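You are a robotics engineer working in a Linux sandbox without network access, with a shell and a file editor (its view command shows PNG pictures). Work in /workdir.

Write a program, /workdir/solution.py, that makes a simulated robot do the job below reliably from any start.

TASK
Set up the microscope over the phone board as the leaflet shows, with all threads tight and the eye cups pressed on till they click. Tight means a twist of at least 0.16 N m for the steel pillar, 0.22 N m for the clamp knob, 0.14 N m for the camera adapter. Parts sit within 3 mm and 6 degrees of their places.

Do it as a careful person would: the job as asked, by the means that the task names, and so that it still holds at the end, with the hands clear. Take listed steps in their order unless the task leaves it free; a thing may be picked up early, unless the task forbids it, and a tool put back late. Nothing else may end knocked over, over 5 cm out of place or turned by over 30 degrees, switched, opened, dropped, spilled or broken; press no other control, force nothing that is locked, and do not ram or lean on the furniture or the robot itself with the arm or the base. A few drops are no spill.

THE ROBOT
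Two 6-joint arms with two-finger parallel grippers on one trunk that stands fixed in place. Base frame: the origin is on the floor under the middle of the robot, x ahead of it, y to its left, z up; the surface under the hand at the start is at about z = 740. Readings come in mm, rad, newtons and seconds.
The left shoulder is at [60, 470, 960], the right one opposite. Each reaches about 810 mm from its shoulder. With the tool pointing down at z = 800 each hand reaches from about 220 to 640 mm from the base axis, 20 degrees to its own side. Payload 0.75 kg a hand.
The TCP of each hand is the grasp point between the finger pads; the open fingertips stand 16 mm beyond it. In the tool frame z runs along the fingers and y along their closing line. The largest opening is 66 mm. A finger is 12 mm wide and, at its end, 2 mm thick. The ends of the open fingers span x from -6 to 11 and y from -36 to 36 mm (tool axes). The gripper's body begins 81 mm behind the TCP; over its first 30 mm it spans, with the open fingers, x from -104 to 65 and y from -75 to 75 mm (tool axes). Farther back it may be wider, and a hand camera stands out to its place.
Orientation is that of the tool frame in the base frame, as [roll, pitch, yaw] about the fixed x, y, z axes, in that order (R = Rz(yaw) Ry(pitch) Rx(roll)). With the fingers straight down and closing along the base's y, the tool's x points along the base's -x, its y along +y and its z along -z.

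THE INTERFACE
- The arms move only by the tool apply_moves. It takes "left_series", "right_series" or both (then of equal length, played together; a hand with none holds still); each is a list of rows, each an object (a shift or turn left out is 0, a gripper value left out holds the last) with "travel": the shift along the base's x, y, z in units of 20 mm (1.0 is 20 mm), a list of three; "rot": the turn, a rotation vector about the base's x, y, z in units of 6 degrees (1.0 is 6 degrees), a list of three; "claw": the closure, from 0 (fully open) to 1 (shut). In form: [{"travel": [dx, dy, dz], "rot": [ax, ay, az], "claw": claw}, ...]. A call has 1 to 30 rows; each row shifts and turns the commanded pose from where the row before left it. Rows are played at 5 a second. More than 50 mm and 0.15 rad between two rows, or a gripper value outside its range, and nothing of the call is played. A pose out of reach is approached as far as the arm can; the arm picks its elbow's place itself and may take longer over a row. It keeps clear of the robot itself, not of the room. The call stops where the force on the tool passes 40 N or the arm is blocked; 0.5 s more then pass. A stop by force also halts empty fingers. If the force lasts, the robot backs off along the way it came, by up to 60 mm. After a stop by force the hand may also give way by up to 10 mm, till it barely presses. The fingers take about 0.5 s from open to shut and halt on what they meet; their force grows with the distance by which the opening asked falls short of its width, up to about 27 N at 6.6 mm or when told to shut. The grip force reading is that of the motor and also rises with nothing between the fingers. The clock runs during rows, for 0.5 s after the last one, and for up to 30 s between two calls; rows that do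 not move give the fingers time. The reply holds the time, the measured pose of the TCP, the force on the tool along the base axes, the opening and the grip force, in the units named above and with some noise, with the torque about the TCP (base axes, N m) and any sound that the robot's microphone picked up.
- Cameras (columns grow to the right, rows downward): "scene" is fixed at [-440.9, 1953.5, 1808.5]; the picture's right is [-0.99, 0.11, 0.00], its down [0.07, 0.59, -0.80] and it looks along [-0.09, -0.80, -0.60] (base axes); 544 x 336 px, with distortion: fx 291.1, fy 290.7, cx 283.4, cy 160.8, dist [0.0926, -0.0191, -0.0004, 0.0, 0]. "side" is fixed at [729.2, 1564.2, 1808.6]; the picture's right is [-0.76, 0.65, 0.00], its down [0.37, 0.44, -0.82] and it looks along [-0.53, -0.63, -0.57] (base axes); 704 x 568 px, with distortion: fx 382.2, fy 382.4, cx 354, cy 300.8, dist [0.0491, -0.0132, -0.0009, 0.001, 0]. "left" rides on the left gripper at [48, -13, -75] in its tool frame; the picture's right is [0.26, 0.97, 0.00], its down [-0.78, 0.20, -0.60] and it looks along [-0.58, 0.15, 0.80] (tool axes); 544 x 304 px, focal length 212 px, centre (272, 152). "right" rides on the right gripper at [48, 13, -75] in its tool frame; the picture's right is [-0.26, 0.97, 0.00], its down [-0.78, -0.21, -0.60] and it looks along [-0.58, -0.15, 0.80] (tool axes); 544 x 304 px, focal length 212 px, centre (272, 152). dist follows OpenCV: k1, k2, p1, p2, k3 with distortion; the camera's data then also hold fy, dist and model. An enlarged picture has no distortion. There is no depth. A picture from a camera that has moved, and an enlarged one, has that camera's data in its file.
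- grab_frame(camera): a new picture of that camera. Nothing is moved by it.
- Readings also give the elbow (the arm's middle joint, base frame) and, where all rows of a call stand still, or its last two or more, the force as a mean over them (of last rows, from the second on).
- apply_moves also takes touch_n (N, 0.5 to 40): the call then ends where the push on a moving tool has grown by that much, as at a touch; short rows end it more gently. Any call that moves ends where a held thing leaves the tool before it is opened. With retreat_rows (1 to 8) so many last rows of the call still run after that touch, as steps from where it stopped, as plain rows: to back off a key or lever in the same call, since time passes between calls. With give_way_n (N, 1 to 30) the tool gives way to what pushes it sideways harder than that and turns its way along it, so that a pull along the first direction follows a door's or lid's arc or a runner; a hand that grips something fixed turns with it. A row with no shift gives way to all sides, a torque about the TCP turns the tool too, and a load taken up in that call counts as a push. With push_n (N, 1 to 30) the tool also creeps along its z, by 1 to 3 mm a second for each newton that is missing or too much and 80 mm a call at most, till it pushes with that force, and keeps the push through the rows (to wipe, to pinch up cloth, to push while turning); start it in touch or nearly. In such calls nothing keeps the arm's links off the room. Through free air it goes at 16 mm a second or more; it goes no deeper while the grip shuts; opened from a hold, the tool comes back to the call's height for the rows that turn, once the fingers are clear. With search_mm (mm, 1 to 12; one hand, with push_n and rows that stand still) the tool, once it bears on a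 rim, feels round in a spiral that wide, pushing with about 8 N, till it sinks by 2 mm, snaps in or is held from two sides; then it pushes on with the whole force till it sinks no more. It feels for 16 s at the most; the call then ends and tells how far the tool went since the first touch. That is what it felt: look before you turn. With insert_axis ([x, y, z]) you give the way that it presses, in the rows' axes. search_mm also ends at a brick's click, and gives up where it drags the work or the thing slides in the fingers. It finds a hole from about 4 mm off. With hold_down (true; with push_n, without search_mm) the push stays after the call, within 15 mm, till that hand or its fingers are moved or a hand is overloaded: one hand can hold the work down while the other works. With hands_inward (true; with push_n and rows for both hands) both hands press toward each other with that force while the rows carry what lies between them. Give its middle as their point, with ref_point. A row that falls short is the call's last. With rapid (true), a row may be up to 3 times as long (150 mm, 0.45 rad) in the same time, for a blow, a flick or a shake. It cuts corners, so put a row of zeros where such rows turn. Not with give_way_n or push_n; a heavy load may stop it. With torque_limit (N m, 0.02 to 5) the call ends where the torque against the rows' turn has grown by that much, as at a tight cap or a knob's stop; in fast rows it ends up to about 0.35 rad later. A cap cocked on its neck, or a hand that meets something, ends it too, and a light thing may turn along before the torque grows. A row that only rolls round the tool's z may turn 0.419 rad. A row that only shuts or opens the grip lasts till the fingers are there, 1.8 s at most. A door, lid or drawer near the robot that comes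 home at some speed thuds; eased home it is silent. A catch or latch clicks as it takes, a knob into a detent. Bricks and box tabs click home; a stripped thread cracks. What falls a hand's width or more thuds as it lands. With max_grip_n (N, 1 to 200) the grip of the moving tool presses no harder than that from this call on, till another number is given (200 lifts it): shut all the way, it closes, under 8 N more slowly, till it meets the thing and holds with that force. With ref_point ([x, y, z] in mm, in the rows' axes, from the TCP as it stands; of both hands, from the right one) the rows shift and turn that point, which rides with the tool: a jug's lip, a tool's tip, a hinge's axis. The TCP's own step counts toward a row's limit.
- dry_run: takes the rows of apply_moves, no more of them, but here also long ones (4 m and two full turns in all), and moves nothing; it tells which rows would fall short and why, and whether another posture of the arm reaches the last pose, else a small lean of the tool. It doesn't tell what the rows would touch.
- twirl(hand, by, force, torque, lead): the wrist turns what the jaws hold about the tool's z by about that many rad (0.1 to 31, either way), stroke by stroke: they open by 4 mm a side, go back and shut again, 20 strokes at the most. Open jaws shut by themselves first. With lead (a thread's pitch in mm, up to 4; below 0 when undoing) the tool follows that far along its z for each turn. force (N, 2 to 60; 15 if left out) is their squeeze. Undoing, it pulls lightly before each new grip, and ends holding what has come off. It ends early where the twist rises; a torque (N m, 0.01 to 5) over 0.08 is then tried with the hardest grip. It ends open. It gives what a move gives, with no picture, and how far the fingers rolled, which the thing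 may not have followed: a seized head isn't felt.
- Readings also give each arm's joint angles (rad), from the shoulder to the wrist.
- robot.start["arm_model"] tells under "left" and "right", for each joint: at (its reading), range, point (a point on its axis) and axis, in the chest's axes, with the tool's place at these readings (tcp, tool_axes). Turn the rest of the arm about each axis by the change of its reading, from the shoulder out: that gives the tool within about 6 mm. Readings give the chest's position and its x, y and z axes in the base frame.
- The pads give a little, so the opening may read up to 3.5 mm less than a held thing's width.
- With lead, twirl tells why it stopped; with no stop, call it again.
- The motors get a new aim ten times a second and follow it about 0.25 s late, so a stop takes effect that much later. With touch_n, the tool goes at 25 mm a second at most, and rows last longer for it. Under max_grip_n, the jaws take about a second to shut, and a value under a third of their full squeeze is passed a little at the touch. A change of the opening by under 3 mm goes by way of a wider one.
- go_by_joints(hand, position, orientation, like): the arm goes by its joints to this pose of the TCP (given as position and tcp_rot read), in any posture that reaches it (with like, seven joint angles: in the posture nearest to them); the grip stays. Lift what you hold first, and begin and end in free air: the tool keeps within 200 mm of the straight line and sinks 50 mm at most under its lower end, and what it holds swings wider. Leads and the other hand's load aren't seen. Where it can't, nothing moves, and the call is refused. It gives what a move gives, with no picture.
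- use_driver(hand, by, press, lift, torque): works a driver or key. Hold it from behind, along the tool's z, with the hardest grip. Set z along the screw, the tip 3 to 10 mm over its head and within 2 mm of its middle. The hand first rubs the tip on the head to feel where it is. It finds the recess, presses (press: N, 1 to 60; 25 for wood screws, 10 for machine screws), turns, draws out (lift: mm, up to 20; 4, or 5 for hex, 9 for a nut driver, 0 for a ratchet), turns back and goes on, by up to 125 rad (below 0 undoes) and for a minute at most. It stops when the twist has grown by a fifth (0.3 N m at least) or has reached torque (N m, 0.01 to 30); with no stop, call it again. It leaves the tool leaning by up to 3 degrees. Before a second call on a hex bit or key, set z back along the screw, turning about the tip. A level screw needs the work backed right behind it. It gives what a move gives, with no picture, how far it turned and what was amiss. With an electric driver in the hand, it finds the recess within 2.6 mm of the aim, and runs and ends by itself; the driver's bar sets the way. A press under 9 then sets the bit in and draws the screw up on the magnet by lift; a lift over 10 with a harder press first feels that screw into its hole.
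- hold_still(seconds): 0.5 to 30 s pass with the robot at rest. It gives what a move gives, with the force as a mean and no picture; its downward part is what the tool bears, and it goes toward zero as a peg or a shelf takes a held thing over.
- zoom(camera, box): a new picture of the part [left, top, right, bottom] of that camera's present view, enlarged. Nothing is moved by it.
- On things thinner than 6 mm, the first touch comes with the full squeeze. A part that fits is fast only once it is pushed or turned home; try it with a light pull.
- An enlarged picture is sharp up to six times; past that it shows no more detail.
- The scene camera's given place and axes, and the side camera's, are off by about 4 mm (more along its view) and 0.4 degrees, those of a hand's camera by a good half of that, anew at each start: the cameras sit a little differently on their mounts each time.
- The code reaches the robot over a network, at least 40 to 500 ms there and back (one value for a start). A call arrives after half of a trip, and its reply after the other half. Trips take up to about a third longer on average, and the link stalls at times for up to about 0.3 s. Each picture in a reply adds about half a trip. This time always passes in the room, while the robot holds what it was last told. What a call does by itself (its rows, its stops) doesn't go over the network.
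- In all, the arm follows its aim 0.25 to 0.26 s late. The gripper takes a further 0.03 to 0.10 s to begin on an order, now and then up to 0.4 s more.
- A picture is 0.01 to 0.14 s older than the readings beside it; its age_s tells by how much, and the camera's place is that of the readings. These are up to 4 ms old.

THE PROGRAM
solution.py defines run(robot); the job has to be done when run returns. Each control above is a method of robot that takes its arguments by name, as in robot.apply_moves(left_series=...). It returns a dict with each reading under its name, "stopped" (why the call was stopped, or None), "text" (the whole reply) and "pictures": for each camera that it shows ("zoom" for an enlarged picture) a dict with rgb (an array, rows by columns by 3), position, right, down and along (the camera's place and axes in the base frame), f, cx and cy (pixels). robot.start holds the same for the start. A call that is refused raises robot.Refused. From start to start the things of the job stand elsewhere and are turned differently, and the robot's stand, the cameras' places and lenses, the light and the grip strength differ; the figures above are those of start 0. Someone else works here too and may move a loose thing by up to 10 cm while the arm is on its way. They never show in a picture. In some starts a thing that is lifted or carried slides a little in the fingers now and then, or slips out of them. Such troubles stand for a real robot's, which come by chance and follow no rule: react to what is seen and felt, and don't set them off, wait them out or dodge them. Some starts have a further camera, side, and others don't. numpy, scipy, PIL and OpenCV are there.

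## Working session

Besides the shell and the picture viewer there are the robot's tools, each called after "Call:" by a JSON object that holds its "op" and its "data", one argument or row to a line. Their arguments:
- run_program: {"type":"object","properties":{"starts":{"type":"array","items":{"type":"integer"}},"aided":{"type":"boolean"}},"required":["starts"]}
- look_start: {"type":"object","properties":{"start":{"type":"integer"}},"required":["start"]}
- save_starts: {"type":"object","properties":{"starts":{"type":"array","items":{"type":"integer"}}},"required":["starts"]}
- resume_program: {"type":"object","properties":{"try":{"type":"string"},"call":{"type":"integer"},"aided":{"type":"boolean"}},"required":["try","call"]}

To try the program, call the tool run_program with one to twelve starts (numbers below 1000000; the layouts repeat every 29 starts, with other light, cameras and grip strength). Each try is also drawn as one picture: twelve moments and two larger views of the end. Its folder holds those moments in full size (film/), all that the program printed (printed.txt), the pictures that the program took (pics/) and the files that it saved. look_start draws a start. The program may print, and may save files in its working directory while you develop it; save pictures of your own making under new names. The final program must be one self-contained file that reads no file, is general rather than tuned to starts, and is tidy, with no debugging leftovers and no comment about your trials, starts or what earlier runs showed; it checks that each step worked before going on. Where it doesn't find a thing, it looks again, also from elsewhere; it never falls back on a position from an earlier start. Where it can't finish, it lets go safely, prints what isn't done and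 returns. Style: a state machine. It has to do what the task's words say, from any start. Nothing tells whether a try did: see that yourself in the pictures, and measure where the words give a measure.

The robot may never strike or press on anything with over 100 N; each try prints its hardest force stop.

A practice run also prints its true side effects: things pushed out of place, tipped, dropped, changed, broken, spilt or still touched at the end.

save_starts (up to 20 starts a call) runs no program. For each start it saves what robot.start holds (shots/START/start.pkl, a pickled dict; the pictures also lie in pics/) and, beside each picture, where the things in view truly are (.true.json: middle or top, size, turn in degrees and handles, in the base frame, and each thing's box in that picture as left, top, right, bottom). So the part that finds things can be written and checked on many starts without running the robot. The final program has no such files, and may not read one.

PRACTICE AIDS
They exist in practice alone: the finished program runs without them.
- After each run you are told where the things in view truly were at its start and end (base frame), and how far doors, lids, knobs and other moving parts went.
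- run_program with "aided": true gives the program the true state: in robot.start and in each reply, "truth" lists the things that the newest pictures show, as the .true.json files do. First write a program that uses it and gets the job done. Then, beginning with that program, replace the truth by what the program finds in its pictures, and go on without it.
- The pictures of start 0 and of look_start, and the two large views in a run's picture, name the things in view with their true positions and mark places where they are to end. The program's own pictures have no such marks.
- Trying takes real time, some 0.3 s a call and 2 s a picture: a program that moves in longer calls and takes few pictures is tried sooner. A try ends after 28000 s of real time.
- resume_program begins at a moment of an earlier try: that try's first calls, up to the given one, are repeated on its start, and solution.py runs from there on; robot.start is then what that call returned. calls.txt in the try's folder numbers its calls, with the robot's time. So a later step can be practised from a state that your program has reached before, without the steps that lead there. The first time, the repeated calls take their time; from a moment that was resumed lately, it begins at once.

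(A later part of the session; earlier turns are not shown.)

```bash
cd /workdir && cat src/70_plan.py src/90_job.py
```

```text
# --------------------------------------------------------------------------
# Planning: how to hold each part, and by which stops it gets to its place
# --------------------------------------------------------------------------

class Hold:
    """A way to hold a part: the tool's pose in the part's frame, and the width between the pads."""

    def __init__(self, point, bite, width, azimuth, tilt, dislike=0.0):
        pad = (3.6 + 3 * np.sign(tilt) * (bite < 3), 0, TIP - bite)
        self.T = shift(*point) @ turn_z(azimuth * DEG) @ turn_y((180 - tilt) * DEG) @ shift(*-np.array(pad))
        self.point, self.pad, self.width, self.tilt = np.array(point, float), shift(*pad), width, tilt
        self.opening = min(OPEN, width + 18, 1.8 * width)
        self.cost, self.firm = (tilt / (25 if bite < 3 else 70)) ** 2 + 0.6 * (tilt < 0) + dislike, not dislike


def holds(name, *ways):
    """Those of the given ways at which the hand fits round the part."""
    every = [Hold(point, bite, width, azimuth, tilt, *more) for point, bite, width, azimuths, tilts, *more in ways
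             for azimuth in azimuths for tilt in tilts]

    def fits(hold):
        finger = FINGER_BALLS + (0, hold.width / 2 + 0.6, 0, 0)
        balls = np.vstack([finger, finger * (1, -1, 1, 1), PALM_BALLS, (48, 0, -80, 28)])
        return (SHAPES[name].distance(apply(hold.T, balls[:, :3])) > balls[:, 3]).all()
    return [hold for hold in every if fits(hold)]


TILTS, STEEP = (-40, -25, -12, 0, 12, 22, 32, 42), (-35, -20, 0, 15, 25, 35, 45, 55)
HOLDS = {name: holds(name, *ways) for name, ways in {
    "stage mat": [((0, 0, 3), 1.5, 56, [90], TILTS)],
    "phone board": [((0, 0, 1.4), 1.2, 26, [90, 270], TILTS)],
    "spot lamp": [((0, 0, 38), 4, 13.8, [side + a for side in (90, 270) for a in (-60, -22, -12, 0, 12, 22, 60)],
                   (-90, -70, -55, -42, 35, 50, 70, 90))],
    "steel pillar": [((0, 0, 85), 10, 28, [0], (33, 39, 45, 52)), ((0, 0, 140), 6, 19.9, [0], (0, 30, 55, 63, 70), 2.0)],
    "red collar": [((0, 0, 12), 7, 36, [0], STEEP)],
    "focus arm": [((0, 0, 24), 9, 36, [-30, -15, 0, 15, 30, 150, 165, 180, 195, 210], TILTS)]
    + [((-37, y, 22), 7, 30, [90, 270], (-25, 22, 42), 6.0) for y in (27.5, -27.5)],
    "brass washer": [((0, 0, 2.2), 1.3, 32, [0], TILTS)],
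    "clamp knob": [((0, 0, 15.5), 5, 39.6, [0], STEEP)],
    "microscope head": [((14, 0, 80), 10, 55.2, [0, 180], TILTS), ((PORT_X, 0, 103.5), 4, 25.8, range(0, 360, 30), TILTS)],
    "camera adapter": [((0, 0, 19), 8, 30, [0], STEEP)],
    "blue camera": [((0, 0, 34), 8, 38, [0], STEEP)],
    "eyepiece": [((0, 0, 33), 7, 30, [0], STEEP)],
    "eye cup": [((0, 0, 12), 3.5, 36, [0], TILTS)],
}.items()}
SPIN = 15 * DEG
BACK = 45.0


def symmetries(name):
    turns = np.arange(24) * SPIN if name in ROUND else [0, np.pi] if name == "stage mat" else [0]
    return np.array([turn_z(a) for a in turns])


class Place:
    """Where a part may rest: on the table, or on a host from which it comes free `rise` mm higher."""

    def __init__(self, seat, host=None, rise=0.0, twist=0.0, thread=0.0, click=False):
        self.seat, self.host, self.rise, self.twist, self.thread, self.click = seat, host, rise, twist, thread, click

    @property
    def T(self):
        return self.host.T @ self.seat if self.host else self.seat

    @property
    def shallow(self):
        return self.rise < 4

    def lifted(self, height):
        """The change of pose that draws a part off this place."""
        return pose(p=height * (self.T[:3, 2] if self.host else UP))


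class Leg:
    """One carry. `pick` and `put` are the turns about its own axis at which the part is met."""

    def __init__(self, thing, arm, hold, source, pick, target, put):
        self.thing, self.arm, self.hold = thing, arm, hold
        self.source, self.pick, self.target, self.put = source, pick, target, put
        self.goal = target.T @ put

    def tool(self, height, side=(0, 0)):
        """The tool's pose that has the held part so far off its goal."""
        return self.goal @ shift(*side, height) @ inv(self.arm.held.T)

    def foot(self, tool=None):
        """Where the held part is, seen from its goal."""
        return (inv(self.goal) @ (self.arm.tool() if tool is None else tool) @ self.arm.held.T)[:3, 3]

    def comply(self):
        """Moves the goal most of the way to where the place has pushed and tilted the part."""
        level = shift(0, 0, self.foot()[2])
        miss = offset(self.goal @ level, self.arm.tool() @ self.arm.held.T)
        self.goal = self.goal @ level @ nudge(miss * (0.6, 0.6, 0, 0.3, 0.3, 0)) @ inv(level)


def swings(scene, arm, thing, hold, seat, thread):
    """From each of 72 turns round a thread's axis: how far the hand can swing clockwise, and how far back."""
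    turns, free = np.array([turn_z(k * SPIN / 3) for k in range(72)]), np.ones(72, bool)
    for height in (0, thread):
        q = arm.solve(seat @ shift(0, 0, height) @ turns @ hold.T)
        free &= (leeway(q) > 0.12) & (abs(q - np.roll(q, 1, 0)).max(1) < 0.45)
        free &= scene.gaps(*arm.balls(q, hold.opening), scene.obstacles(thing)).min(0) > 2
    return [np.cumprod([np.roll(free, way * k) for k in range(1, 37)], axis=0).sum(0) * SPIN / 3 for way in (1, -1)]


class Planner:
    STOP = 5.0

    def __init__(self, rig, scene):
        self.arms, self.scene, self.failures = rig.arms, scene, []

    def awkwardness(self, arm, tools, opening, obstacles):
        """A cost for each row of tool poses; infinite where one is out of reach or in the way of something."""
        q = arm.solve(tools)
        free = leeway(q).min(1)
        cost = np.where((free > 0.06) & (abs(np.diff(q, axis=1)).max((1, 2)) < 1.3), 4 * np.exp(-abs(free) / 0.13), np.inf)
        good = np.isfinite(cost)
        if good.any():
            gaps = self.scene.gaps(*arm.balls(q[good].reshape(-1, 6), opening), obstacles)
            gaps = gaps.reshape(len(gaps), good.sum(), -1).min(2)
            gaps[0] += 1.5 * (gaps[0] < 0)
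            cost[good] += np.where(gaps > -2, 3 * np.exp(-np.maximum(gaps, 0) / 6) - 4 * np.minimum(gaps, 0), np.inf).sum(0)
        for failed, T in self.failures:
            cost += 6 * (failed is arm) * (abs(tools[:, 0] - T) * (1, 1, 1, 0.015) < 0.3).all((1, 2))
        return cost

    def costs(self, thing, place, obstacles=None):
        """The cost of meeting the part at a place, for each arm, hold and symmetry."""
        obstacles = obstacles or self.scene.obstacles(thing)
        options, turns = HOLDS[thing.name], symmetries(thing.name)
        tools = place.T @ turns @ np.array([hold.T for hold in options])[:, None]
        tools = np.stack([tools @ shift(0, 0, -BACK), tools, place.lifted(place.rise + 25) @ tools], 2)
        costs = np.zeros((len(self.arms),) + tools.shape[:2])
        for opening in {hold.opening for hold in options}:
            same = np.array([hold.opening == opening for hold in options])
            for k, arm in enumerate(self.arms):
                cost = self.awkwardness(arm, tools[same].reshape(-1, 3, 4, 4), opening, obstacles)
                costs[k, same] = cost.reshape(-1, len(turns))
        return costs

    def ends(self, thing, target):
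        """Like costs, but for building the part in: that takes a firm hold, and room to swing for a thread."""
        costs = self.costs(thing, target) + np.array([0, 2.0])[:, None, None]
        costs[:, [not hold.firm for hold in HOLDS[thing.name]]] = np.inf
        for k, h in zip(*np.nonzero(np.isfinite(costs.min(2)) & bool(target.twist))):
            swing = swings(self.scene, self.arms[k], thing, HOLDS[thing.name][h], target.T, target.thread)[0][::3]
            costs[k, h] += np.where(swing < 40 * DEG, np.inf, 12 / np.clip(swing, 0.1, 3) - 4)
        return costs

    def stops(self, thing, bare, arms):
        """Places where the part may be put down on its way, in reach of the given arms."""
        rest = LYING[int(thing.T[2, 1] < 0)] if thing.name == "spot lamp" else EYE
        turns = [0] if thing.name in ROUND else range(0, 180 if thing.name == "stage mat" else 360, 30)
        rests = resting(thing.name, [rest], turns)
        reach = np.max([np.linalg.norm(bare - arm.shoulder, axis=1) for arm in arms], axis=0)
        bare, reach = bare[reach < 730], reach[reach < 730]
        patches, others = thing.shape.patches[::5, :3], self.scene.obstacles(thing)
        room = np.array([self.scene.gaps(bare[:, None] + apply(T, patches), 0.0, others)[1:].min(0, initial=Scene.FAR)
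                         for T in rests])
        merit = np.minimum(room.max(0), 40) - 0.15 * abs(reach - 520) - 0.5 * np.maximum(280 - bare[:, 0], 0)
        merit[room.max(0) < 16] = -np.inf
        places = []
        for _ in range(12 if thing.name in ROUND else 7):
            if merit.max(initial=-np.inf) > -np.inf:
                k = merit.argmax()
                merit[np.linalg.norm(bare - bare[k], axis=1) < 45] = -np.inf
                places += [Place(pose(p=bare[k]) @ T) for T in rests[room[:, k] >= 16]]
        if thing.name == "spot lamp":
            base = self.scene.base
            for y in (SOCKET_Y, -SOCKET_Y):
                seat = shift(STAGE_X, y, PLATE)
                if not any(t.host is base and t is not thing and norm(t.seat[:3, 3] - seat[:3, 3]) < 5
                           for t in self.scene.things):
                    places += [Place(seat @ turn_z(a * np.pi / 2), base, 16) for a in range(4)]
        return places

    def plan(self, thing, source, target, bare, direct=None):
        """The cost and the first leg of the cheapest way from the source to the target.
        `direct` says whether the part must, or must not, get there in one carry."""
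        own = np.array([hold.cost for hold in HOLDS[thing.name]]) + np.array([[0.0], [0.3]])
        at_source, at_target = self.costs(thing, source), self.ends(thing, target)
        picks, puts = at_source.min(2) + own, at_target.min(2) + own
        places, costs = [target], [at_target]
        roundabout = (picks + puts - own).min() > puts.min() + self.STOP + 2
        if np.isfinite(picks.min()) and not direct and (roundabout or direct is False):
            places += self.stops(thing, bare, [self.arms[ends.min(1).argmin()] for ends in (picks, puts)])
            costs += [self.costs(thing, place) + 2.0 * bool(place.host) for place in places[1:]]
        least = np.array([cost.min(2) for cost in costs]).reshape(len(places), -1)
        hops = np.array([(row + least + own.ravel()).min(1) for row in least]) + self.STOP
        onward = np.r_[0, np.full(len(places) - 1, np.inf)]
        for _ in range(3):
            onward = np.minimum(onward, (hops + onward).min(1))
        totals = picks.ravel() + least + onward[:, None]
        if direct is False:
            totals[0] = np.inf
        stop, way = np.unravel_index(totals.argmin(), totals.shape)
        k, h = np.unravel_index(way, own.shape)
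        turns = symmetries(thing.name)
        leg = Leg(thing, self.arms[k], HOLDS[thing.name][h], source, turns[at_source[k, h].argmin()],
                  places[stop], turns[costs[stop][k, h].argmin()])
        leg.info = ("plan", thing.name, self.arms[k].name, "tilt", HOLDS[thing.name][h].tilt, "hold", h, "total", totals.min(), "pick", at_source[k, h].min(), "put", costs[stop][k, h].min(), "stop", stop, places[stop].T[:3, 3])  # DEV
        return totals.min(), leg


# --------------------------------------------------------------------------
# The job
# --------------------------------------------------------------------------

class Step:
    """One part of the leaflet: `on` is the number of the step that brings its host, or None for the base."""

    def __init__(self, name, on, seat, rise, **fastening):
        self.name, self.on, self.seat, self.rise, self.fastening = name, on, seat, rise, fastening
        self.thing, self.done = None, False


def leaflet():
    return [
        Step("stage mat", None, shift(STAGE_X, 0, PLATE), 3),
        Step("phone board", 0, shift(0, 0, 8), 1.2),
        Step("spot lamp", None, shift(STAGE_X, SOCKET_Y, PLATE) @ turn_z(-90 * DEG), 16),
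        Step("spot lamp", None, shift(STAGE_X, -SOCKET_Y, PLATE) @ turn_z(90 * DEG), 16),
        Step("steel pillar", None, shift(STUD_X, 0, PLATE), 14.2, twist=0.16, thread=6.3),
        Step("red collar", 4, shift(0, 0, 95.3), 64),
        Step("focus arm", 4, shift(0, 0, 120.3), 39),
        Step("brass washer", 4, shift(0, 0, 160.3), 12.7),
        Step("clamp knob", 4, shift(0, 0, 165.3), 8.5, twist=0.22, thread=6.9),
        Step("microscope head", 6, shift(RING_X, 0, -26), 44),
        Step("camera adapter", 9, shift(PORT_X, 0, 110), 8.2, twist=0.14, thread=6.3),
        Step("blue camera", 10, shift(0, 0, 15), 19),
        Step("eyepiece", 9, TUBES[0] @ shift(0, 0, -21.5), 21.5),
        Step("eyepiece", 9, TUBES[1] @ shift(0, 0, -21.5), 21.5),
        Step("eye cup", 12, shift(0, 0, 44), 6, click=True),
        Step("eye cup", 13, shift(0, 0, 44), 6, click=True),
    ]


class Job:
    """A state machine: each state is a method that returns the name of the next one."""

    def __init__(self, robot):
        self.rig, self.scene, self.steps = Rig(robot), Scene(), leaflet()
        self.planner, self.hands = Planner(self.rig, self.scene), Hands(self.scene)
        self.state, self.calibration, self.bare, self.step, self.leg = "find_base", None, None, None, None
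        self.cleared = False

    def run(self):
        while self.state:
            self.advance()

    def advance(self):
        self.state = getattr(self, self.state)()

    def find_base(self):
        rig, scene, arm = self.rig, self.scene, self.rig.right
        scene.blocks = [block((185, -900, 700), (900, 900, 915)), block((680, -900, 700), (1000, 900, 1030)),
                        block((-200, -900, 700), (1000, -610, 1600))]
        for each in rig.arms:
            each.jump(each.q)
        for spot in ((480, -110), (440, -250), (440, 20), (560, -110)):
            scene.go(arm, self.nearest_view(arm, scene.viewpoints(arm, np.r_[spot, TABLE], 310, 370, OPEN)), OPEN)
            picture = arm.snap()
            start = picture.T
            for _, T, _ in Search([picture], []).candidates("base", lambda cells: cells[..., 0] < 700, 4):
                self.scene.base, picture.T = Thing("base", T), start
                self.calibration = Calibration(rig, self.scene.base)
                if self.calibration.learn(arm, picture):
                    return "calibrate"
        raise Trouble("the base was not found")

    @staticmethod
    def nearest_view(arm, postures):
        if not len(postures):
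            raise Trouble(f"the {arm.name} arm has nowhere to look from")
        return min(postures, key=lambda q: norm((q - arm.goal) * LEVERS) + 1500 * arm.camera(q)[2, 2])

    def calibrate(self):
        scene, calibration = self.scene, self.calibration
        for arm in self.rig.arms:
            for _ in range(14):
                postures = scene.viewpoints(arm, self.scene.base.middle, 240, 380, OPEN, 55 * DEG)
                scene.go(arm, calibration.most_telling(arm, postures), OPEN)
                calibration.learn(arm, arm.snap(self.scene.base.corners(10 if calibration.count(arm) > 2 else 45)))
                if calibration.count(arm, fingers=True) < 2:
                    calibration.learn_fingers(arm, arm.snap(box=[136, 40, 408, 192]))
                if calibration.count(arm) >= 7:
                    break
            else:
                raise Trouble(f"the {arm.name} arm could not be calibrated")
            note(arm.name, arm.errors[:6] / DEG, arm.errors[6:12], arm.errors[12:] / DEG, self.scene.base.T[:2, 3], heading(self.scene.base.T) / DEG)  # DEV
        return "survey"

    def scan(self, cells):
        """Pictures that between them show these cells of the table."""
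        pictures, left = [], np.ones(len(cells), bool)
        for arm in sorted(self.rig.arms, key=lambda each: each.parked):
            other = [each for each in self.rig.arms if each is not arm][0]
            own = np.linalg.norm(cells - arm.shoulder, axis=1) < np.linalg.norm(cells - other.shoulder, axis=1) + 60
            lens = self.rig.blank(EYE, finger_bodies(inv(arm.mount()), 0), 152)
            for _ in range(8):
                wanted = cells[left & own]
                if not len(wanted):
                    break
                targets = wanted[self.scene.random.choice(len(wanted), 4)]
                postures = np.vstack([self.scene.viewpoints(arm, t, 280, 400, 0, 45 * DEG, 22 * DEG)[:40] for t in targets])
                shown = [self.shown(lens, arm.camera(q), cells) for q in postures]
                gains = [(s & left).sum() - norm((q - arm.goal) * LEVERS) / 150 for s, q in zip(shown, postures)]
                if not shown or not (shown[np.argmax(gains)] & left & own).any():
                    break
                self.scene.go(arm, postures[np.argmax(gains)], 0)
                pictures += [arm.snap(box=[u, 0, u + 272, 152]) for u in (0, 272)]
                left &= ~shown[np.argmax(gains)]
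                note("scan", arm.name, left.sum(), (left & own).sum())  # DEV
                if (left & own).sum() < 0.02 * len(cells):
                    break
        return pictures

    @staticmethod
    def shown(lens, camera, cells):
        good = np.ones(len(cells), bool)
        for points in (cells, cells + 40 * UP):
            local = apply(inv(camera), points)
            pixels = lens.project(local)
            good &= (local[:, 2] > 50) & lens.inside(pixels, 8) & (lens.sample(lens.clear * 1.0, pixels[:, None] / 2)[:, 0, 0] > 0.9)
        return good & (np.linalg.norm(local, axis=1) < 520) & (unit(camera[:3, 3] - cells)[:, 2] > 0.6)

    def survey(self):
        cells = table_grid(35, (215, -660), (740, 450)).reshape(-1, 3)
        names = [step.name for step in self.steps] + ["leaflet", "lamp holder"]
        pictures = self.scan(cells)
        search = Search(pictures, [self.scene.base])
        self.scene.things = [self.scene.base] + search.find(names)
        self.scene.blocks = search.blocks()
        self.bare = search.cells[cv2.erode(search.bare.astype(np.uint8), np.ones((13, 13))) > 0][::3]
        note("blocks", [(b.shape.low, b.shape.high) for b in self.scene.blocks])  # DEV
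        save_survey(pictures)  # DEV
        return "clear"

    def loose(self):
        """The parts that still lie on the table."""
        return [thing for thing in self.scene.things if thing.name in HOLDS and not thing.host]

    def in_the_way(self, thing, built):
        """The part that has to be moved now so that this one can be taken when its turn comes."""
        def cost(obstacles):
            return self.planner.costs(thing, Place(thing.T), obstacles).min()
        names, around = [step.name for step in self.steps], self.scene.obstacles(thing)
        turn, others = names.index(thing.name), [other for other in self.loose() if other is not thing]
        gone = [other for other in others if names.index(other.name) <= turn]
        later = cost([body for body in around if body not in gone] + built[:turn])
        others.sort(key=lambda other: norm(other.middle - thing.middle))
        for k, mover in enumerate([thing] + others[:4] if later > 7 else []):
            if cost([body for body in around if body not in others[:k]]) + 6 < later:
                return mover

    def clear(self):
        """Moves parts aside that the growing stand or a neighbour would put out of reach."""
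        built = []
        for step in self.steps:
            built.append(Thing(step.name, (self.scene.base if step.on is None else built[step.on]).T @ step.seat))
        for thing in self.loose():
            mover = self.in_the_way(thing, built)
            if mover:
                self.step = next(step for step in self.steps if step.name == mover.name and not step.done)
                target = Place(self.step.seat, built[self.step.on] if self.step.on is not None else self.scene.base,
                               self.step.rise)
                away = np.min([np.linalg.norm(self.bare - T[:3, 3], axis=1) for T in (thing.T, built[4].T)], axis=0)
                cost, self.leg = self.planner.plan(mover, Place(mover.T), target, self.bare[away > 190], False)
                if np.isfinite(cost):
                    note(*self.leg.info, "aside for", thing.name)  # DEV
                    return "take"
        self.cleared = True
        return "plan"

    def place_of(self, step):
        host = self.scene.base if step.on is None else self.steps[step.on].thing
        return Place(step.seat, host, step.rise, **step.fastening)

    def plan(self):
        """Chooses the next carry. Of two like parts and their two places, the handiest pair comes first."""
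        steps = [step for step in self.steps if not step.done]
        if not steps:
            return "finish"
        if not self.cleared:
            return "clear"
        steps = [step for step in steps if step.name == steps[0].name]
        free = [t for t in self.scene.named(steps[0].name) if not any(t is step.thing for step in self.steps)]
        pairs = [(step, step.thing) for step in steps if step.thing] or list(itertools.product(steps, free))
        for direct in (True, None):
            ways = [self.planner.plan(thing, Place(thing.seat, thing.host, step.rise) if thing.host else Place(thing.T),
                                      self.place_of(step), self.bare, direct) + (step,) for step, thing in pairs]
            cost, self.leg, self.step = min(ways, key=lambda way: way[0])
            if cost < Planner.STOP + 4:
                break
        if not np.isfinite(cost):
            raise Trouble(f"no way was found to bring the {self.step.name} to its place")
        note(*self.leg.info)  # DEV
        self.step.thing = self.leg.thing
        return "take"

    def take(self):
        self.hands.take(self.leg)
        return "hover"

    def hover(self):
        self.hands.hover(self.leg)
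        return "put"

    def put(self):
        leg = self.leg
        if not leg.target.host:
            self.hands.lower(leg)
            return "release"
        self.hands.insert(leg)
        return "screw" if leg.target.twist else "press" if leg.target.click else "release"

    def screw(self):
        Screwing(self.hands, self.leg).run()
        return "release"

    def press(self):
        self.hands.press(self.leg)
        return "release"

    def release(self):
        leg = self.leg
        self.hands.let_go(leg)
        if not leg.target.host:
            self.hands.eyes.on_table(leg.arm, leg.thing)
            return "plan"
        self.scene.mount(leg.thing, leg.target.host, leg.target.seat)
        return "check"

    def check(self):
        leg, step, eyes = self.leg, self.step, self.hands.eyes
        _, T = eyes.on_stand(leg.arm, leg.arm.snap(leg.thing.corners(25)), leg.thing, spread(1.5, 3, 2, 3))
        note("TRUTH", truth(step.name), truth("focus arm"), truth("microscope head"))  # DEV
        T = leg.thing.T if T is None else T
        if step.name in PLAY:
            self.scene.follow(leg.thing, T)
        if leg.target.twist:
            eyes.find_stand(leg.arm)
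        step.done = leg.target.seat is step.seat
        return "plan"

    def finish(self):
        for arm in self.rig.arms:
            self.scene.park(arm)
```

```bash
cd /workdir && cat src/80_skills.py
```

```text
# --------------------------------------------------------------------------
# Skills: looking, taking, fitting, screwing
# --------------------------------------------------------------------------

class Lost(Trouble):
    """A thing is not where it was thought to be."""


class Grip:
    """A part between the fingers, at the pose T in the tool frame."""

    def __init__(self, thing, hold, T):
        self.thing, self.hold, self.T, self.weight = thing, hold, T, WEIGHTS.get(thing.name, 0.3)

    def balls(self):
        patches = self.thing.shape.patches[::3]
        return np.c_[apply(self.T, patches[:, :3] - 2 * patches[:, 3:6]), np.full(len(patches), 3.0)]


class Eyes:
    """Measures poses with a hand's camera. They come out in that arm's own reckoning,
    so what is left of its calibration errors cancels."""

    def __init__(self, scene):
        self.scene = scene

    def on_table(self, arm, thing):
        picture = arm.snap(thing.corners(14))
        seen = Thing(thing.name, thing.T)
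        fit = Fit([picture], [seen], [looseness(seen, 3.5, 5.0)], [t for t in self.scene.things if t is not thing])
        fit.run()
        note("table", thing.name, fit.share(seen), offset(thing.T, seen.T) * D6, fit=fit)  # DEV
        if fit.share(seen) < 0.5:
            raise Lost(f"the {thing.name} is not where it was")
        thing.T = seen.T
        return thing.T

    def in_hand(self, arm, picture, slack=1.0):
        grip = arm.held
        seen = Body(grip.thing.shape, picture.tool @ grip.T)
        cov = np.diag((slack * np.array([1.5, 0.4, 1.5, 1.0 * DEG, 3 * DEG, 1.2 * DEG])) ** 2)
        others = [t for t in self.scene.things if t is not grip.thing]
        fit = Fit([picture], [seen], [Unknown(picture.tool @ grip.hold.pad, cov, [seen])], others)
        fit.run()
        T = unspun(grip.thing, inv(picture.tool) @ seen.T, grip.T)
        note("hand", grip.thing.name, fit.share(seen), offset(grip.T, T) * D6, "open", arm.opening, fit=fit)  # DEV
        if fit.share(seen) > 0.45:
            grip.T = T
        return fit.share(seen) > 0.45

    def on_stand(self, arm, picture, thing, play, certain=False):
        """Fits the picture to the stand, with each part within its play, and lets the stand follow what
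        was seen. Returns one thing's pose for this arm and its pose on the stand, or None twice if too
        little shows of it or, where it is `certain` to be there, of the whole stand."""
        camera, scene = picture.T, self.scene
        others = [t for t in scene.things if not (arm.held and t is arm.held.thing)]
        stand = {t: Body(t.shape, t.T) for t in others if t.chain()[-1] is scene.base}
        others = [stand.get(t, t) for t in others]
        if arm.held:
            picture.blockers.append(Body(arm.held.thing.shape, inv(arm.mount()) @ arm.held.T, 0.8))
        about = pose(p=picture.tool[:3, 3])
        unknowns = [Unknown(about, spread(1.5, 1.2, 0.3, 0.5), [picture])]
        movers = {t: next((h for h in t.chain() if h is thing or h.name in PLAY), None) for t in stand}
        for mover in [t for t in stand if movers[t] is t]:
            riders = [stand[t] for t in stand if movers[t] is mover]
            if mover is thing or sum(picture.outline(rider, others)[3].sum() for rider in riders) > 3:
                unknowns.append(Unknown(mover.T, play if mover is thing else PLAY[mover.name], riders))
        fit, seen = Fit([picture], list(stand.values()), unknowns, others), stand[thing]
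        fit.run()
        T, change = unspun(thing, seen.T, thing.T), camera @ inv(picture.T)
        note("stand", thing.name, fit.share(seen), fit.share(*stand.values()), "of %.0f" % fit.support.get(id(seen), (0, 0))[1], "arm", offset(thing.T, change @ thing.T) * D6, "play", offset(thing.T, T) * D6, fit=fit)  # DEV
        picture.T = camera
        if (fit.share(*stand.values()) if certain else fit.share(seen)) < 0.45:
            return None, None
        slid = scene.slide(change, about[:3, 3], 0.7)
        return change @ T, slid @ T

    def track(self, arm, picture, thing):
        """The pose of a part of the stand for this arm. A part that can turn on its seat keeps the turn seen."""
        root = next((t for t in thing.chain() if t.name in PLAY), thing)
        mount = inv(root.T) @ thing.T
        own, T = self.on_stand(arm, picture, root, PLAY.get(root.name, spread(0.15, 0.3, 0.1, 0.01)), True)
        if own is None:
            return None
        if root.name in PLAY:
            self.scene.follow(root, T)
        return own @ mount

    def sight(self, arm, q, thing):
        """How much of the thing's edges the hand's camera would show at this posture."""
        blockers = finger_bodies(inv(arm.mount()), arm.opening)
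        if arm.held:
            blockers.append(Body(arm.held.thing.shape, inv(arm.mount()) @ arm.held.T))
        others = [t for t in self.scene.things if not (arm.held and t is arm.held.thing)]
        return arm.rig.blank(arm.camera(q), blockers).outline(thing, others)[3].sum()

    def find_stand(self, arm):
        """Measures the base anew, since twisting and pressing may have shifted it."""
        scene, base = self.scene, self.scene.base
        for reach in (4.0, 15.0, 30.0):
            postures = scene.viewpoints(arm, base.middle + 30 * UP, 240, 340, arm.opening, 55 * DEG)
            postures = sorted(postures, key=lambda q: norm((q - arm.goal) * LEVERS))[:24:3]
            if not postures:
                continue
            scene.go(arm, max(postures, key=lambda q: self.sight(arm, q, base)))
            picture = arm.snap(base.corners(2 * reach))
            camera, stand = picture.T, [t for t in scene.things if t.chain()[-1] is base]
            fit = Fit([picture], stand, [Unknown(base.T, spread(reach, 1, 0.3, reach / 2), [picture])], scene.things)
            if reach > 5:
                fit.glance(0)
            fit.run(4)
            note("find stand", fit.share(base), offset(base.T, camera @ inv(picture.T) @ base.T) * D6, fit=fit)  # DEV
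            if fit.share(base) > 0.6:
                return scene.slide(camera @ inv(picture.T), base.middle, 1.0)
        raise Trouble("the base is not where it was")


def unspun(thing, T, like):
    """A round thing's turn about its axis cannot be seen, so it keeps the one it had."""
    return T @ turn_z(-offset(like, T)[5]) if thing.name in ROUND else T


class Hands:
    def __init__(self, scene):
        self.scene, self.eyes = scene, Eyes(scene)

    @staticmethod
    def reach(arm, T, limit=0.7, speed=60.0, **options):
        """Goes straight to a tool pose and settles there."""
        def miss(tool):
            change = offset(T, tool)
            return norm(change[:3]) + 40 * norm(change[3:])
        arm.slide(T, speed, **options)
        if miss(arm.tool()) > 10:
            raise Blocked(f"something is in the {arm.name} hand's way")
        arm.settle(miss, limit)

    @staticmethod
    def holds(arm, width):
        return width - 5 < arm.opening < width + 2.5

    def close(self, arm, width):
        arm.fingers(width + 2, 0)
        note("close", arm.opening, width, arm.grip)  # DEV
        if not self.holds(arm, width):
            raise Lost("the fingers did not close on the part")

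    def locate(self, arm, thing):
        if not thing.host:
            return self.eyes.on_table(arm, thing)
        own, _ = self.eyes.on_stand(arm, arm.snap(thing.corners(20)), thing, spread(1, 2, 1.5, 2))
        if own is None:
            raise Lost(f"the {thing.name} is not where it was")
        return own

    def take(self, leg):
        arm, thing, grasp = leg.arm, leg.thing, leg.pick @ leg.hold.T
        self.scene.go(arm, arm.solve(thing.T @ grasp @ shift(0, 0, -BACK)), leg.hold.opening)
        T = self.locate(arm, thing)
        self.reach(arm, T @ grasp @ shift(0, 0, -BACK / 2), 4.0)
        self.reach(arm, T @ grasp, 1.1, 40)
        self.close(arm, leg.hold.width)
        held = inv(arm.tool()) @ T @ leg.pick
        held[1, 3] -= (held @ leg.hold.T @ leg.hold.pad)[1, 3]
        arm.held = Grip(thing, leg.hold, held)
        self.scene.mount(thing, None, None)
        arm.slide(leg.source.lifted(leg.source.rise + 25) @ arm.tool(arm.goal), 45)
        note("lifted lag", (arm.goal - arm.q) * 1000, arm.force)  # DEV
        self.look_at_load(arm, arm.snap(apply(arm.tool() @ held, Body(thing.shape, EYE).corners(6))))

    def look_at_load(self, arm, picture):
        if not self.holds(arm, arm.held.hold.width):
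            raise Lost(f"the {arm.held.thing.name} slipped out")
        if not self.eyes.in_hand(arm, picture) and not self.eyes.in_hand(arm, picture, 3.0):
            raise Trouble(f"the {arm.held.thing.name} is not seen in the hand")

    def look(self, leg):
        """Measures the held part and its place in one picture."""
        arm, place = leg.arm, leg.target
        mouth = apply(place.T, list(itertools.product((-32, 32), (-32, 32), (place.rise - 22, place.rise))))
        picture = arm.snap(np.vstack([mouth, Body(leg.thing.shape, arm.tool() @ arm.held.T).corners(5)]))
        self.look_at_load(arm, picture)
        if place.host:
            host = self.eyes.track(arm, picture, place.host)
            leg.goal = leg.goal if host is None else host @ place.seat @ leg.put

    def hover(self, leg):
        """Brings the part over its place, by way of a spot from which the camera sees that place."""
        arm, place = leg.arm, leg.target
        leg.goal = place.T @ leg.put
        above = place.lifted(place.rise + 16) @ leg.goal @ inv(arm.held.T)
        back = unit((arm.mount()[:3, 2] @ above[:3, :3].T) * (-1, -1, 0))
        spots = arm.solve(np.array([pose(p=d * (apply(turn_z(a * DEG), back) + 0.2 * UP)) @ above for d, a in (
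            (0, 0), (30, 0), (45, 70), (45, -70), (60, 0), (80, 70), (80, -70))]))
        usable = (leeway(spots) > 0.1) & (self.scene.room(arm, spots) > 6)
        sights = np.array([self.eyes.sight(arm, q, place.host) if place.host else 0 for q in spots]) * usable
        spot = np.argmax(sights >= min(0.6 * sights.max(), 40))
        note("sights", sights)  # DEV
        self.scene.go(arm, spots[spot])
        self.look(leg)
        if spot:
            self.scene.go(arm, arm.solve(leg.tool(place.rise + 16)))

    def lower(self, leg):
        """Sets the part down on the table."""
        arm = leg.arm
        self.reach(arm, shift(0, 0, 4) @ leg.tool(0), 2.5)
        arm.slide(shift(0, 0, -2) @ leg.tool(0), 12)

    def insert(self, leg):
        """Feels the part into its place. Where it bears on the rim, it is lifted and tried a little aside."""
        arm, place = leg.arm, leg.target
        for k in range(14):
            side = 0.75 * np.sqrt(k) * np.array([np.cos(2.4 * k), np.sin(2.4 * k)]) * (not place.shallow)
            if k % 2:
                arm.slide(leg.tool(place.rise + 12), 40)
                self.look(leg)
            arm.slide(leg.tool(place.rise + 4, side), 30)
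            arm.settle(lambda T: norm(leg.foot(T)[:2] - side), 0.7 if place.shallow else 1.2, 2)
            aimed, leg.goal = leg.goal, leg.goal @ shift(*side, 0)
            note("try", k, side, leg.foot())  # DEV
            if self.lay(leg) if place.shallow else self.feed(leg):
                return
            arm.slide(leg.tool(place.rise + 5), 25)
            leg.goal = aimed
        raise Trouble(f"the {leg.thing.name} does not go in")

    def lay(self, leg):
        """Lowers a flat part between its rims, and sees whether it got there."""
        leg.arm.slide(leg.tool(-2), 10)
        self.look(leg)
        foot = leg.foot()
        note("  lay", foot, leg.arm.force)  # DEV
        return abs(foot[:2]).max() < 0.55 + 0.2 * leg.target.rise and foot[2] < 0.4 + leg.target.rise / 2

    def feed(self, leg):
        """Moves the part down its axis. Where it is held up, the hand gives way to the sides and
        pushes harder; tells whether the part got home."""
        arm, place, force = leg.arm, leg.target, 0.0
        height, bottom, deep = place.rise, place.thread, place.rise - 5
        for _ in range(16):
            step = 16 if height < deep else 2
            try:
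                arm.slide(leg.tool(max(height - step, bottom - 1)), 8 + step,
                          push=-force * leg.goal[:3, 2] if force else None)
            except Blocked:
                force += 3.5
            before, height = height, leg.foot()[2]
            note("  feed", force, leg.foot(), offset(leg.goal, arm.tool() @ arm.held.T)[3:] / DEG, arm.force, arm.opening)  # DEV
            if not self.holds(arm, leg.hold.width):
                raise Lost(f"the {leg.thing.name} slipped out")
            if force or height < deep:
                leg.comply()
            if height < before - 0.4 * min(step, 3):
                force = min(force, 3.5)
            elif force > 3 and height < bottom + min(2.5, 0.5 + (place.rise - bottom) / 3):
                return True
            elif force > (10 if height < deep else 6):
                return False
            else:
                force += 3.5
        return False

    def press(self, leg):
        """Presses the part on, harder each time, till it clicks."""
        arm, heard = leg.arm, len(leg.arm.rig.sounds)
        for force in (4, 8, 12, 16, 20, 24):
            arm.slide(leg.tool(0), 12, push=-force * leg.goal[:3, 2])
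            note("press", force, leg.foot(), arm.force, arm.rig.sounds[heard:])  # DEV
            if any("click" in sound for sound in arm.rig.sounds[heard:]):
                return
        raise Trouble(f"the {leg.thing.name} does not click")

    def let_go(self, leg):
        """Eases off, opens and draws back."""
        arm, grip = leg.arm, leg.arm.held
        here = arm.tool()
        grip.thing.T, arm.held = here @ grip.T, None
        arm.fingers(grip.hold.opening)
        arm.slide(here @ shift(0, 0, -BACK), 50)


class Screwing:
    """Turns a part in by swinging the whole hand round its axis, stroke by stroke. The joints'
    friction shows in the twist that is read, so the twist counts from what the free turns gave."""

    PIECE, PROBE, PITCH = 33 * DEG, 11 * DEG, 1.5

    def __init__(self, hands, leg):
        self.hands, self.leg, self.arm, self.scene = hands, leg, leg.arm, hands.scene
        self.turned, self.angles, self.twists = 0.0, [], []
        on, back = swings(self.scene, self.arm, leg.thing, leg.hold, leg.goal, leg.target.thread)
        self.low, self.high = -min(on[0], 170 * DEG), min(back[0], 170 * DEG)
        note("sweep", self.low / DEG, self.high / DEG)  # DEV
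        if self.high - self.low < 30 * DEG:
            raise Trouble(f"there is no room to turn the {leg.thing.name}")

    def grasp(self, angle, height):
        return self.leg.goal @ shift(0, 0, height) @ turn_z(angle) @ self.leg.hold.T

    @property
    def angle(self):
        return heading(inv(self.leg.goal) @ self.arm.tool() @ inv(self.leg.hold.T))

    @property
    def height(self):
        return max(self.leg.target.thread - self.PITCH * self.turned / (2 * np.pi), 0)

    def rise(self, k):
        """By how much the k-th twist from the end exceeds that of the free turns near its angle."""
        angles, twists = np.array(self.angles[:-3]), np.array(self.twists[:-3])
        if len(twists) < 6:
            return 0.0
        near = np.argsort(abs(angles - self.angles[-k]))[:max(6, len(twists) // 3)]
        return self.twists[-k] - np.median(twists[near])

    def stroke(self):
        """One swing in pieces, short ones where the twist rises; tells whether the part is tight."""
        arm, leg = self.arm, self.leg
        start, first, done = inv(leg.goal) @ arm.tool(), self.angle, 0.0
        while first - done > self.low + 3 * DEG:
            left = first - done - self.low
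            piece = left / np.ceil(left / (self.PROBE if self.rise(1) > 0.55 * leg.target.twist else self.PIECE))
            path = arm.solve(np.array([leg.goal @ shift(0, 0, -self.PITCH * a / (2 * np.pi)) @ turn_z(-a) @ start
                                       for a in done + np.linspace(0, piece, 10)]))
            arm.follow(arm.timed(path, 150), push=-2.5 * UP)
            done, self.turned = done + piece, self.turned + piece
            lever = (arm.tool() - leg.goal)[:3, 3] / 1000
            self.angles.append(first - done)
            self.twists.append(arm.moment[2] + np.cross(lever, arm.force)[2])
            rises = [self.rise(k) for k in (1, 2, 3)] if len(self.twists) > 2 else [0.0]
            note("  piece %.0f at %.0f twist %.2f rise %.2f" % (self.turned / DEG, self.angles[-1] / DEG, self.twists[-1], rises[0]), (arm.tool() - arm.tool(arm.goal))[:3, 3], arm.opening)  # DEV
            if np.mean(rises) > leg.target.twist and min(rises) > 0.5 * leg.target.twist:
                return True
            if not self.hands.holds(arm, leg.hold.width):
                break
        return False

    def regrip(self):
        """Lets go, swings back, finds the axis again and closes on it."""
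        arm, leg, thing = self.arm, self.leg, self.leg.thing
        arm.held = None
        self.scene.mount(thing, leg.target.host, leg.target.seat @ leg.put @ shift(0, 0, self.height))
        arm.fingers(leg.hold.width + 14)
        path = arm.solve(np.array([self.grasp(a, self.height) for a in np.linspace(self.angle, self.high, 30)]))
        arm.follow(arm.timed(path, 230))
        own, T = self.hands.eyes.on_stand(arm, arm.snap(thing.corners(15)), thing, spread(0.3, 1.2, 0.1, 0.01))
        if own is not None:
            note("height", self.height, (inv(leg.target.T) @ T)[2, 3], truth(thing.name))  # DEV
            leg.goal = leg.goal @ shift(*apply(inv(leg.goal) @ own, leg.hold.point)[:2], 0)
        self.hands.reach(arm, self.grasp(self.high, self.height), 2.0)
        self.hands.close(arm, leg.hold.width)
        point = apply(leg.goal, leg.hold.point + self.height * UP)
        leg.goal = pose(p=-apply(inv(arm.tool()), point)[1] * arm.tool()[:3, 1] * (1, 1, 0)) @ leg.goal
        arm.held = Grip(thing, leg.hold, inv(arm.tool()) @ leg.goal @ shift(0, 0, self.height))
        arm.held.weight = 0.0

    def run(self):
        most = 2 * np.pi * (self.leg.target.thread / self.PITCH + 2.5)
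        self.arm.held.weight *= 0.5
        while not self.stroke():
            if self.turned > most:
                raise Trouble(f"the {self.leg.thing.name} does not get tight")
            self.regrip()
```

```bash
cd /workdir && sed -n 283,352p src/30_vision.py; cat tools/harness.py tools/xlib.py tools/new.sh tools/res.sh build.py; cat tools/body_r.py tools/body_s.py; cat /tmp/b1.py; cat tools/rp.py
```

```text
            return [unknown.T]
        every = max(1, sum(len(t[1]) for t in traces) // 220)
        traces = [(p, px[::every], n[::every], w[::every], flow[::every]) for p, px, n, w, flow in traces]
        root = np.linalg.cholesky(unknown.cov)
        across = np.vstack([np.einsum("nk,nkj->nj", n, flow) for _, _, n, _, flow in traces]) @ root
        _, gain, axes = np.linalg.svd(across / np.sqrt(len(across)), full_matrices=False)
        if gain[0] < 0.8:
            return [unknown.T]

        def score(z, scale):
            total = -0.012 * np.maximum((z ** 2).sum(1) - 6, 0) * sum(t[3].sum() for t in traces) / 6
            delta = (z @ axes @ root.T).astype(np.float32)
            for picture, pixels, normals, weights, flow in traces:
                field = picture.field(scale)
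                moved = pixels[..., None].astype(np.float32) + flow.astype(np.float32) @ delta.T
                u, v = ((moved + 0.5) / scale).astype(int).transpose(1, 0, 2)
                bins = np.round(np.arctan2(normals[:, 1], normals[:, 0]) / np.pi * BINS).astype(int) % BINS
                there = (u >= 0) & (v >= 0) & (u < field.shape[2]) & (v < field.shape[1])
                total += weights @ (field[bins[:, None], v * there, u * there] * there)
            return total

        scale = next(s for s in (1, 2, 3, 4, 6) if s == 6 or np.prod(np.maximum(gain * 2.2 / s, 1)) < 2500)
        z = rng.normal(size=(3000, len(gain))) * np.where(gain > 0.7 * scale, 1.25, 0.3)
        z[0] = 0
        while True:
            for size in (1.2, 0.6):
                z = self.distinct(z, score(z, scale), gain / scale, 8)
                step = np.minimum(size * scale / gain, 0.7)
                z = np.vstack([z, np.repeat(z, 70, 0) + rng.normal(size=(70 * len(z), len(gain))) * step])
            if scale == 1:
                break
            scale //= 2
        z = self.distinct(z, score(z, 1), gain / 1.5, keep)
        return [unknown.T @ nudge(root @ axes.T @ row) for row in z]

    @staticmethod
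    def distinct(z, scores, gain, count):
        z, chosen = z[np.argsort(-scores)], []
        while len(z) and len(chosen) < count:
            chosen.append(z[0])
            z = z[np.linalg.norm((z - z[0]) * gain, axis=1) > 1.5]
        return np.array(chosen)

    def refine(self, widths=(3.0, 1.8, 1.1, 0.8)):
        """Gauss-Newton on softly chosen edges; returns the evidence for the result."""
        size = 6 * len(self.unknowns)
        prior = block_diag(*[u.info for u in self.unknowns])
        for width in widths:
            self.rows = []
            for picture, body, pixels, normals, weights, flow, index in self.traces():
                places, clear = picture.crossings(pixels, normals, int(2.5 * width + 2))
                self.rows.append((picture, body, np.einsum("nk,nkj->nj", normals, flow), places, clear, weights,
                                  pixels, normals, index))
            self.support = {}
            if not self.rows:
                return -np.inf
            J, places, clear, weights = (np.concatenate([r[k] for r in self.rows]) for k in (2, 3, 4, 5))
            away = np.concatenate([offset(u.start, u.T) for u in self.unknowns])
            delta = np.zeros(size)
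            for _ in range(5):
                gaps = places - (J @ delta)[:, None]
                match = clear * np.exp(-0.5 * (gaps / width) ** 2)
                found = match.sum(1)
                trust = weights * found / (found + 0.25) * 0.25 / width ** 2
                gap = (match * gaps).sum(1) / (found + 1e-9)
                seen = (J.T * trust) @ J
                delta += np.linalg.solve(seen + prior, J.T @ (trust * gap) - prior @ (away + delta))
            for k, unknown in enumerate(self.unknowns):
                unknown.place(unknown.T @ nudge(delta[6 * k:6 * k + 6]))
        self.cov, self.seen = np.linalg.inv(seen + prior), seen
# ---------------------------------------------------------------- development harness
import pickle, time, zlib, base64, io, traceback, hashlib
np.set_printoptions(precision=2, suppress=True, linewidth=200)
class Dev:
    robot = None; count = 0; t0 = time.process_time(); shots = 0; quiet = False; dir = ''
def overlay(fit, text=''):
    ims = []
    for pic in fit.pictures[:4]:
        im = (255 * (pic.rgb[..., ::-1] / 255.) ** 0.7).astype(np.uint8)
        for b in fit.bodies:
            x, px, n, w, _ = pic.outline(b, fit.solids)
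            if len(x) == 0: continue
            pl, cl = pic.crossings(px, n, 3); hit = (cl * np.exp(-0.5 * (pl / 1.2) ** 2)).max(1)
            for p, h in zip(px, hit):
                cv2.circle(im, tuple(np.round(p * 16).astype(int).tolist()), 12, (0, 255, 0) if h > 0.35 else (0, 0, 255), -1, cv2.LINE_AA, 4)
        ims.append(im[::-1, ::-1].copy())
    im = np.vstack(ims); cv2.putText(im, text[:70], (3, 14), 0, 0.45, (0, 255, 255), 1)
    return im
def fmt(a):
    if isinstance(a, (float, np.floating)): return '%.2f' % a
    return str(a).replace('\n', ' ')
def note(*args, fit=None):
    text = ' '.join(fmt(a) for a in args)
    tag = ''
    if fit is not None and not Dev.quiet:
        Dev.shots += 1; tag = 'f%03d ' % Dev.shots
        cv2.imwrite(Dev.dir + 'f%03d.jpg' % Dev.shots, overlay(fit, tag + text), [cv2.IMWRITE_JPEG_QUALITY, 88])
    with open(Dev.dir + 'notes.txt', 'a') as f:
        f.write('[%d %.0fs cpu%.0f] %s%s\n' % (Dev.count, Dev.robot.time if Dev.robot else 0, time.process_time() - Dev.t0, tag, text))
class Logged:
    def __init__(self, robot):
        self._r, self.Refused, self.start, self.time, self.truth = robot, robot.Refused, robot.start, 0, []
        Dev.robot = self; self._log('start', {}, robot.start)
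    def _log(self, name, kw, r):
        if isinstance(r, dict):
            self.time = r.get('time_s', self.time); self.truth = r.get('truth', self.truth)
            r = dict(r); r['pictures'] = {k: {**p, 'rgb': hashlib.md5(np.ascontiguousarray(p['rgb'])).hexdigest()} for k, p in r.get('pictures', {}).items()}
        with open(Dev.dir + 'calls.pkl', 'ab') as f: pickle.dump((name, kw, r), f)
    def __getattr__(self, name):
        def call(**kw):
            Dev.count += 1
            try: r = getattr(self._r, name)(**kw)
            except self.Refused as e:
                self._log(name, kw, str(e)); note('REFUSED', name, str(e)[:200]); raise
            self._log(name, kw, r)
            known = ('time_s', 'position', 'tcp_rot', 'force', 'moment', 'grip_width', 'joint angles', 'elbow', 'chest axes', 'joints allow', 'head pan')
            odd = [l for l in r['text'].split('\n') if not any(k in l.split(':')[0] for k in known)]
            if name not in ('zoom', 'grab_frame') and (odd or r['stopped']): note('REPLY', name, r['stopped'], ' | '.join(odd)[:400])
            return r
        return call
class Packer(pickle.Pickler):
    def persistent_id(self, o):
        if isinstance(o, Logged): return 'robot'
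        if isinstance(o, Shape):
            for k, s in SHAPES.items():
                if s is o: return 'shape:' + k
        if isinstance(o, Picture): return 'none'
        if isinstance(o, type) and globals().get(o.__name__) is o and o.__module__ == Dev.__module__: return 'class:' + o.__name__
class Unpacker(pickle.Unpickler):
    def persistent_load(self, k):
        if k == 'robot': return Dev.robot
        if k == 'none': return None
        return SHAPES[k[6:]] if k.startswith('shape:') else globals()[k[6:]]
def save_survey(pictures):
    pickle.dump([dict(rgb=cv2.imencode('.png',p.rgb)[1],T=p.T,f=p.f,centre=p.centre,tint=p.tint,blockers=[b.T for b in p.blockers]) for p in pictures],open('survey.pkl','wb'))
def checkpoint(state, tag):
    with open(Dev.dir + 'state_%04d_%s.pkl' % (Dev.count, tag.replace(' ', '_')), 'wb') as f: Packer(f).dump((Dev.count, state))
def restore(data=None):
    Dev.count, state = Unpacker(io.BytesIO(data or zlib.decompress(base64.b64decode(STATE)))).load()
    return state
def run(robot):
    try: main(Logged(robot))
    except Exception: note(traceback.format_exc()); print(traceback.format_exc()[-150:])
def resumed(robot):
    job=restore()
    for a in job.rig.arms:
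        if a.name+'_position' in robot.start: a.read(robot.start)
    return job
def side_look(job,point,tag,dist=130,el=12,arm=None,r=25):
    arm=job.rig.left; sc=job.scene
    if getattr(job,'watching',None)!=tag:
        Q=np.vstack([sc.viewpoints(arm,point,dist,dist+120,OPEN,88*DEG,0*DEG,15) for _ in range(6)])
        o=job.rig.right; mid,rad=o.balls(o.q[None],o.opening); 
        def ok(q):
            m,r=arm.balls(q[None],OPEN); return (np.linalg.norm(m[0][:,None]-mid[0],axis=2)-r[:,None]-rad).min()>50
        Q=[q for q in Q if ok(q)]
        q=min(Q,key=lambda q:abs(arm.camera(q)[2,2]+np.sin(el*DEG))*500+norm(arm.camera(q)[:3,3]-point))
        arm.parked=False; arm.travel(sc.route(arm,q,OPEN),opening=OPEN); job.watching=tag
    return arm.snap(point+np.array(list(itertools.product((-r,r),repeat=3))))
D6=np.r_[1,1,1,57.3,57.3,57.3]
def truth(name): return [(t['centre'],t['yaw'],t['tilt'],t['foot_top_z']) for t in Dev.robot.truth if t['name']==name]
#!/bin/bash
# new.sh 'lambda job: ...' [body]
python3 - "${1:-lambda j: False}" "${2:-/workdir/tools/body_r.py}" <<'PY'
import sys
open('/tmp/body.py','w').write(open(sys.argv[2]).read().replace('%STOP%',sys.argv[1]))
PY
cd /workdir; python3 build.py dev /tmp/body.py
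#!/bin/bash
# res.sh RUN CALL 'lambda job: ...' [body]
f=$(ls -t /workdir/runs/$1/state_$(printf %04d $2)_*.pkl | head -1)
python3 - "$3" "${4:-/workdir/tools/body_r.py}" <<'PY'
import sys
open('/tmp/body.py','w').write(open(sys.argv[2]).read().replace('%STOP%',sys.argv[1]))
PY
cd /workdir; echo $f; python3 build.py dev /tmp/body.py $f
"""build.py final | build.py dev BODY.py [state.pkl]"""
import sys,glob,re,base64,zlib
src=''.join(open(f).read() for f in sorted(glob.glob('/workdir/src/*.py')))
if sys.argv[1]=='final':
    out=''.join(l for l in src.splitlines(True) if not l.rstrip().endswith('# DEV'))
else:
    out=src+'\n\n'+open('/workdir/tools/harness.py').read()
    if len(sys.argv)>3: out+='\nSTATE=%r\n'%base64.b64encode(zlib.compress(open(sys.argv[3],'rb').read())).decode()
    out+='\n'+open('/workdir/tools/xlib.py').read()+open(sys.argv[2]).read()
compile(out,'solution.py','exec'); open('/workdir/solution.py','w').write(out); print(len(out.splitlines()),'lines')
STOP_AT = %STOP%
def main(robot):
    job=restore() if 'STATE' in globals() else Job(robot)
    for a in job.rig.arms:
        if a.name+'_position' in robot.start and 'STATE' in globals(): a.read(robot.start)
    while job.state:
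        checkpoint(job, job.state)
        note("STATE", job.state, job.step and job.step.name)
        if STOP_AT(job): break
        job.advance()
STOP_AT = %STOP%
def main(robot):
    job=resumed(robot) if 'STATE' in globals() else Job(robot)
    if 'STATE' not in globals():
        for st in job.steps[:4]: st.done=True
    while job.state:
        checkpoint(job, job.state)
        note("STATE", job.state, job.step and job.step.name)
        if STOP_AT(job): break
        job.advance()
def main(robot):
    job=resumed(robot)
    for s,n in zip(job.steps,leaflet()): s.rise,s.fastening=n.rise,n.fastening
    job.leg.target.rise,job.leg.target.thread=8.5,6.9
    job.state='put'; job.scene.park(job.rig.left)
    while job.state:
        checkpoint(job, job.state)
        note("STATE", job.state, job.step and job.step.name)
        job.advance()
"""offline replay: from rp import *; job=at('028_start9',392); job.advance() ..."""
import glob,pickle,sys,types,hashlib,re,os
import numpy as np,cv2
from PIL import Image
np.set_printoptions(precision=2,suppress=True,linewidth=170)
S=types.ModuleType('sol'); sys.modules['sol']=S
for f in sorted(glob.glob('/workdir/src/*.py'))+['/workdir/tools/harness.py','/workdir/tools/xlib.py']:
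    exec(compile(open(f).read(),f,'exec'),S.__dict__)
def calls(run):
    out=[]
    with open(f'/workdir/runs/{run}/calls.pkl','rb') as f:
        while True:
            try: out.append(pickle.load(f))
            except EOFError: return out
def first(run): return int(re.match(r'\[(\d+)',open(f'/workdir/runs/{run}/notes.txt').readline()).group(1))
def index(run):
    p=f'/workdir/runs/{run}/md5.pkl'
    if not os.path.exists(p):
        pickle.dump({hashlib.md5(np.ascontiguousarray(np.array(Image.open(f).convert('RGB')))).hexdigest():f for f in glob.glob(f'/workdir/runs/{run}/pics/*.png')},open(p,'wb'))
    return pickle.load(open(p,'rb'))
class End(BaseException): pass
class Fake:
    class Refused(Exception): pass
    def __init__(self,run,at):
        self.C,self.k0,self.ix=calls(run),first(run),index(run); self.k=at-self.k0; self.start=self.reply(0)
    def reply(self,k):
        r=self.C[k][2]
        if isinstance(r,str): raise self.Refused(r)
        r=dict(r); r['pictures']={n:{**p,'rgb':np.array(Image.open(self.ix[p['rgb']]).convert('RGB'))} for n,p in r['pictures'].items() if p['rgb'] in self.ix}
        return r
    def __getattr__(self,name):
        def call(**kw):
            self.k+=1
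            if self.k>=len(self.C) or self.C[self.k][0]!=name: raise End(f'call {self.k+self.k0}: {name}')
            return self.reply(self.k)
        return call
def at(run,call,quiet=False):
    run=run.replace('_','_start') if 'start' not in run else run
    os.makedirs('/tmp/rp',exist_ok=True); os.system('rm -f /tmp/rp/*'); S.Dev.dir='/tmp/rp/'; S.Dev.shots=0; S.Dev.quiet=quiet; os.chdir('/tmp/rp')
    S.Logged._log=lambda self,n,kw,r: isinstance(r,dict) and (setattr(self,'truth',r.get('truth',self.truth)))
    fake=Fake(run,call); robot=S.Logged(fake)
    if call==0: return S.Job(robot)
    f=sorted(glob.glob(f'/workdir/runs/{run}/state_{call:04d}_*.pkl'),key=os.path.getmtime)[-1]
    return S.restore(open(f,'rb').read())
def notes(x=None):
    for l in open('/tmp/rp/notes.txt'):
        if not (x and re.search(x,l)) and 'head pan' not in l: print(re.sub(r' +',' ',l.rstrip())[:220])
def steps(job,n=1):
    try:
        for _ in range(n): job.advance()
    except End as e: print('END',e)
def mont(files,cols,out='/tmp/m.png'):
    ims=[cv2.imread(f) if isinstance(f,str) else f for f in files]
    H=max(i.shape[0] for i in ims);W=max(i.shape[1] for i in ims); rows=(len(ims)+cols-1)//cols
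    M=np.zeros((rows*H,cols*W,3),np.uint8)
    for k,im in enumerate(ims): M[k//cols*H:k//cols*H+im.shape[0],k%cols*W:k%cols*W+im.shape[1]]=im
    cv2.imwrite(out,M)
def show(cols,*ns): mont(['/tmp/rp/f%03d.jpg'%n for n in ns],cols)
```

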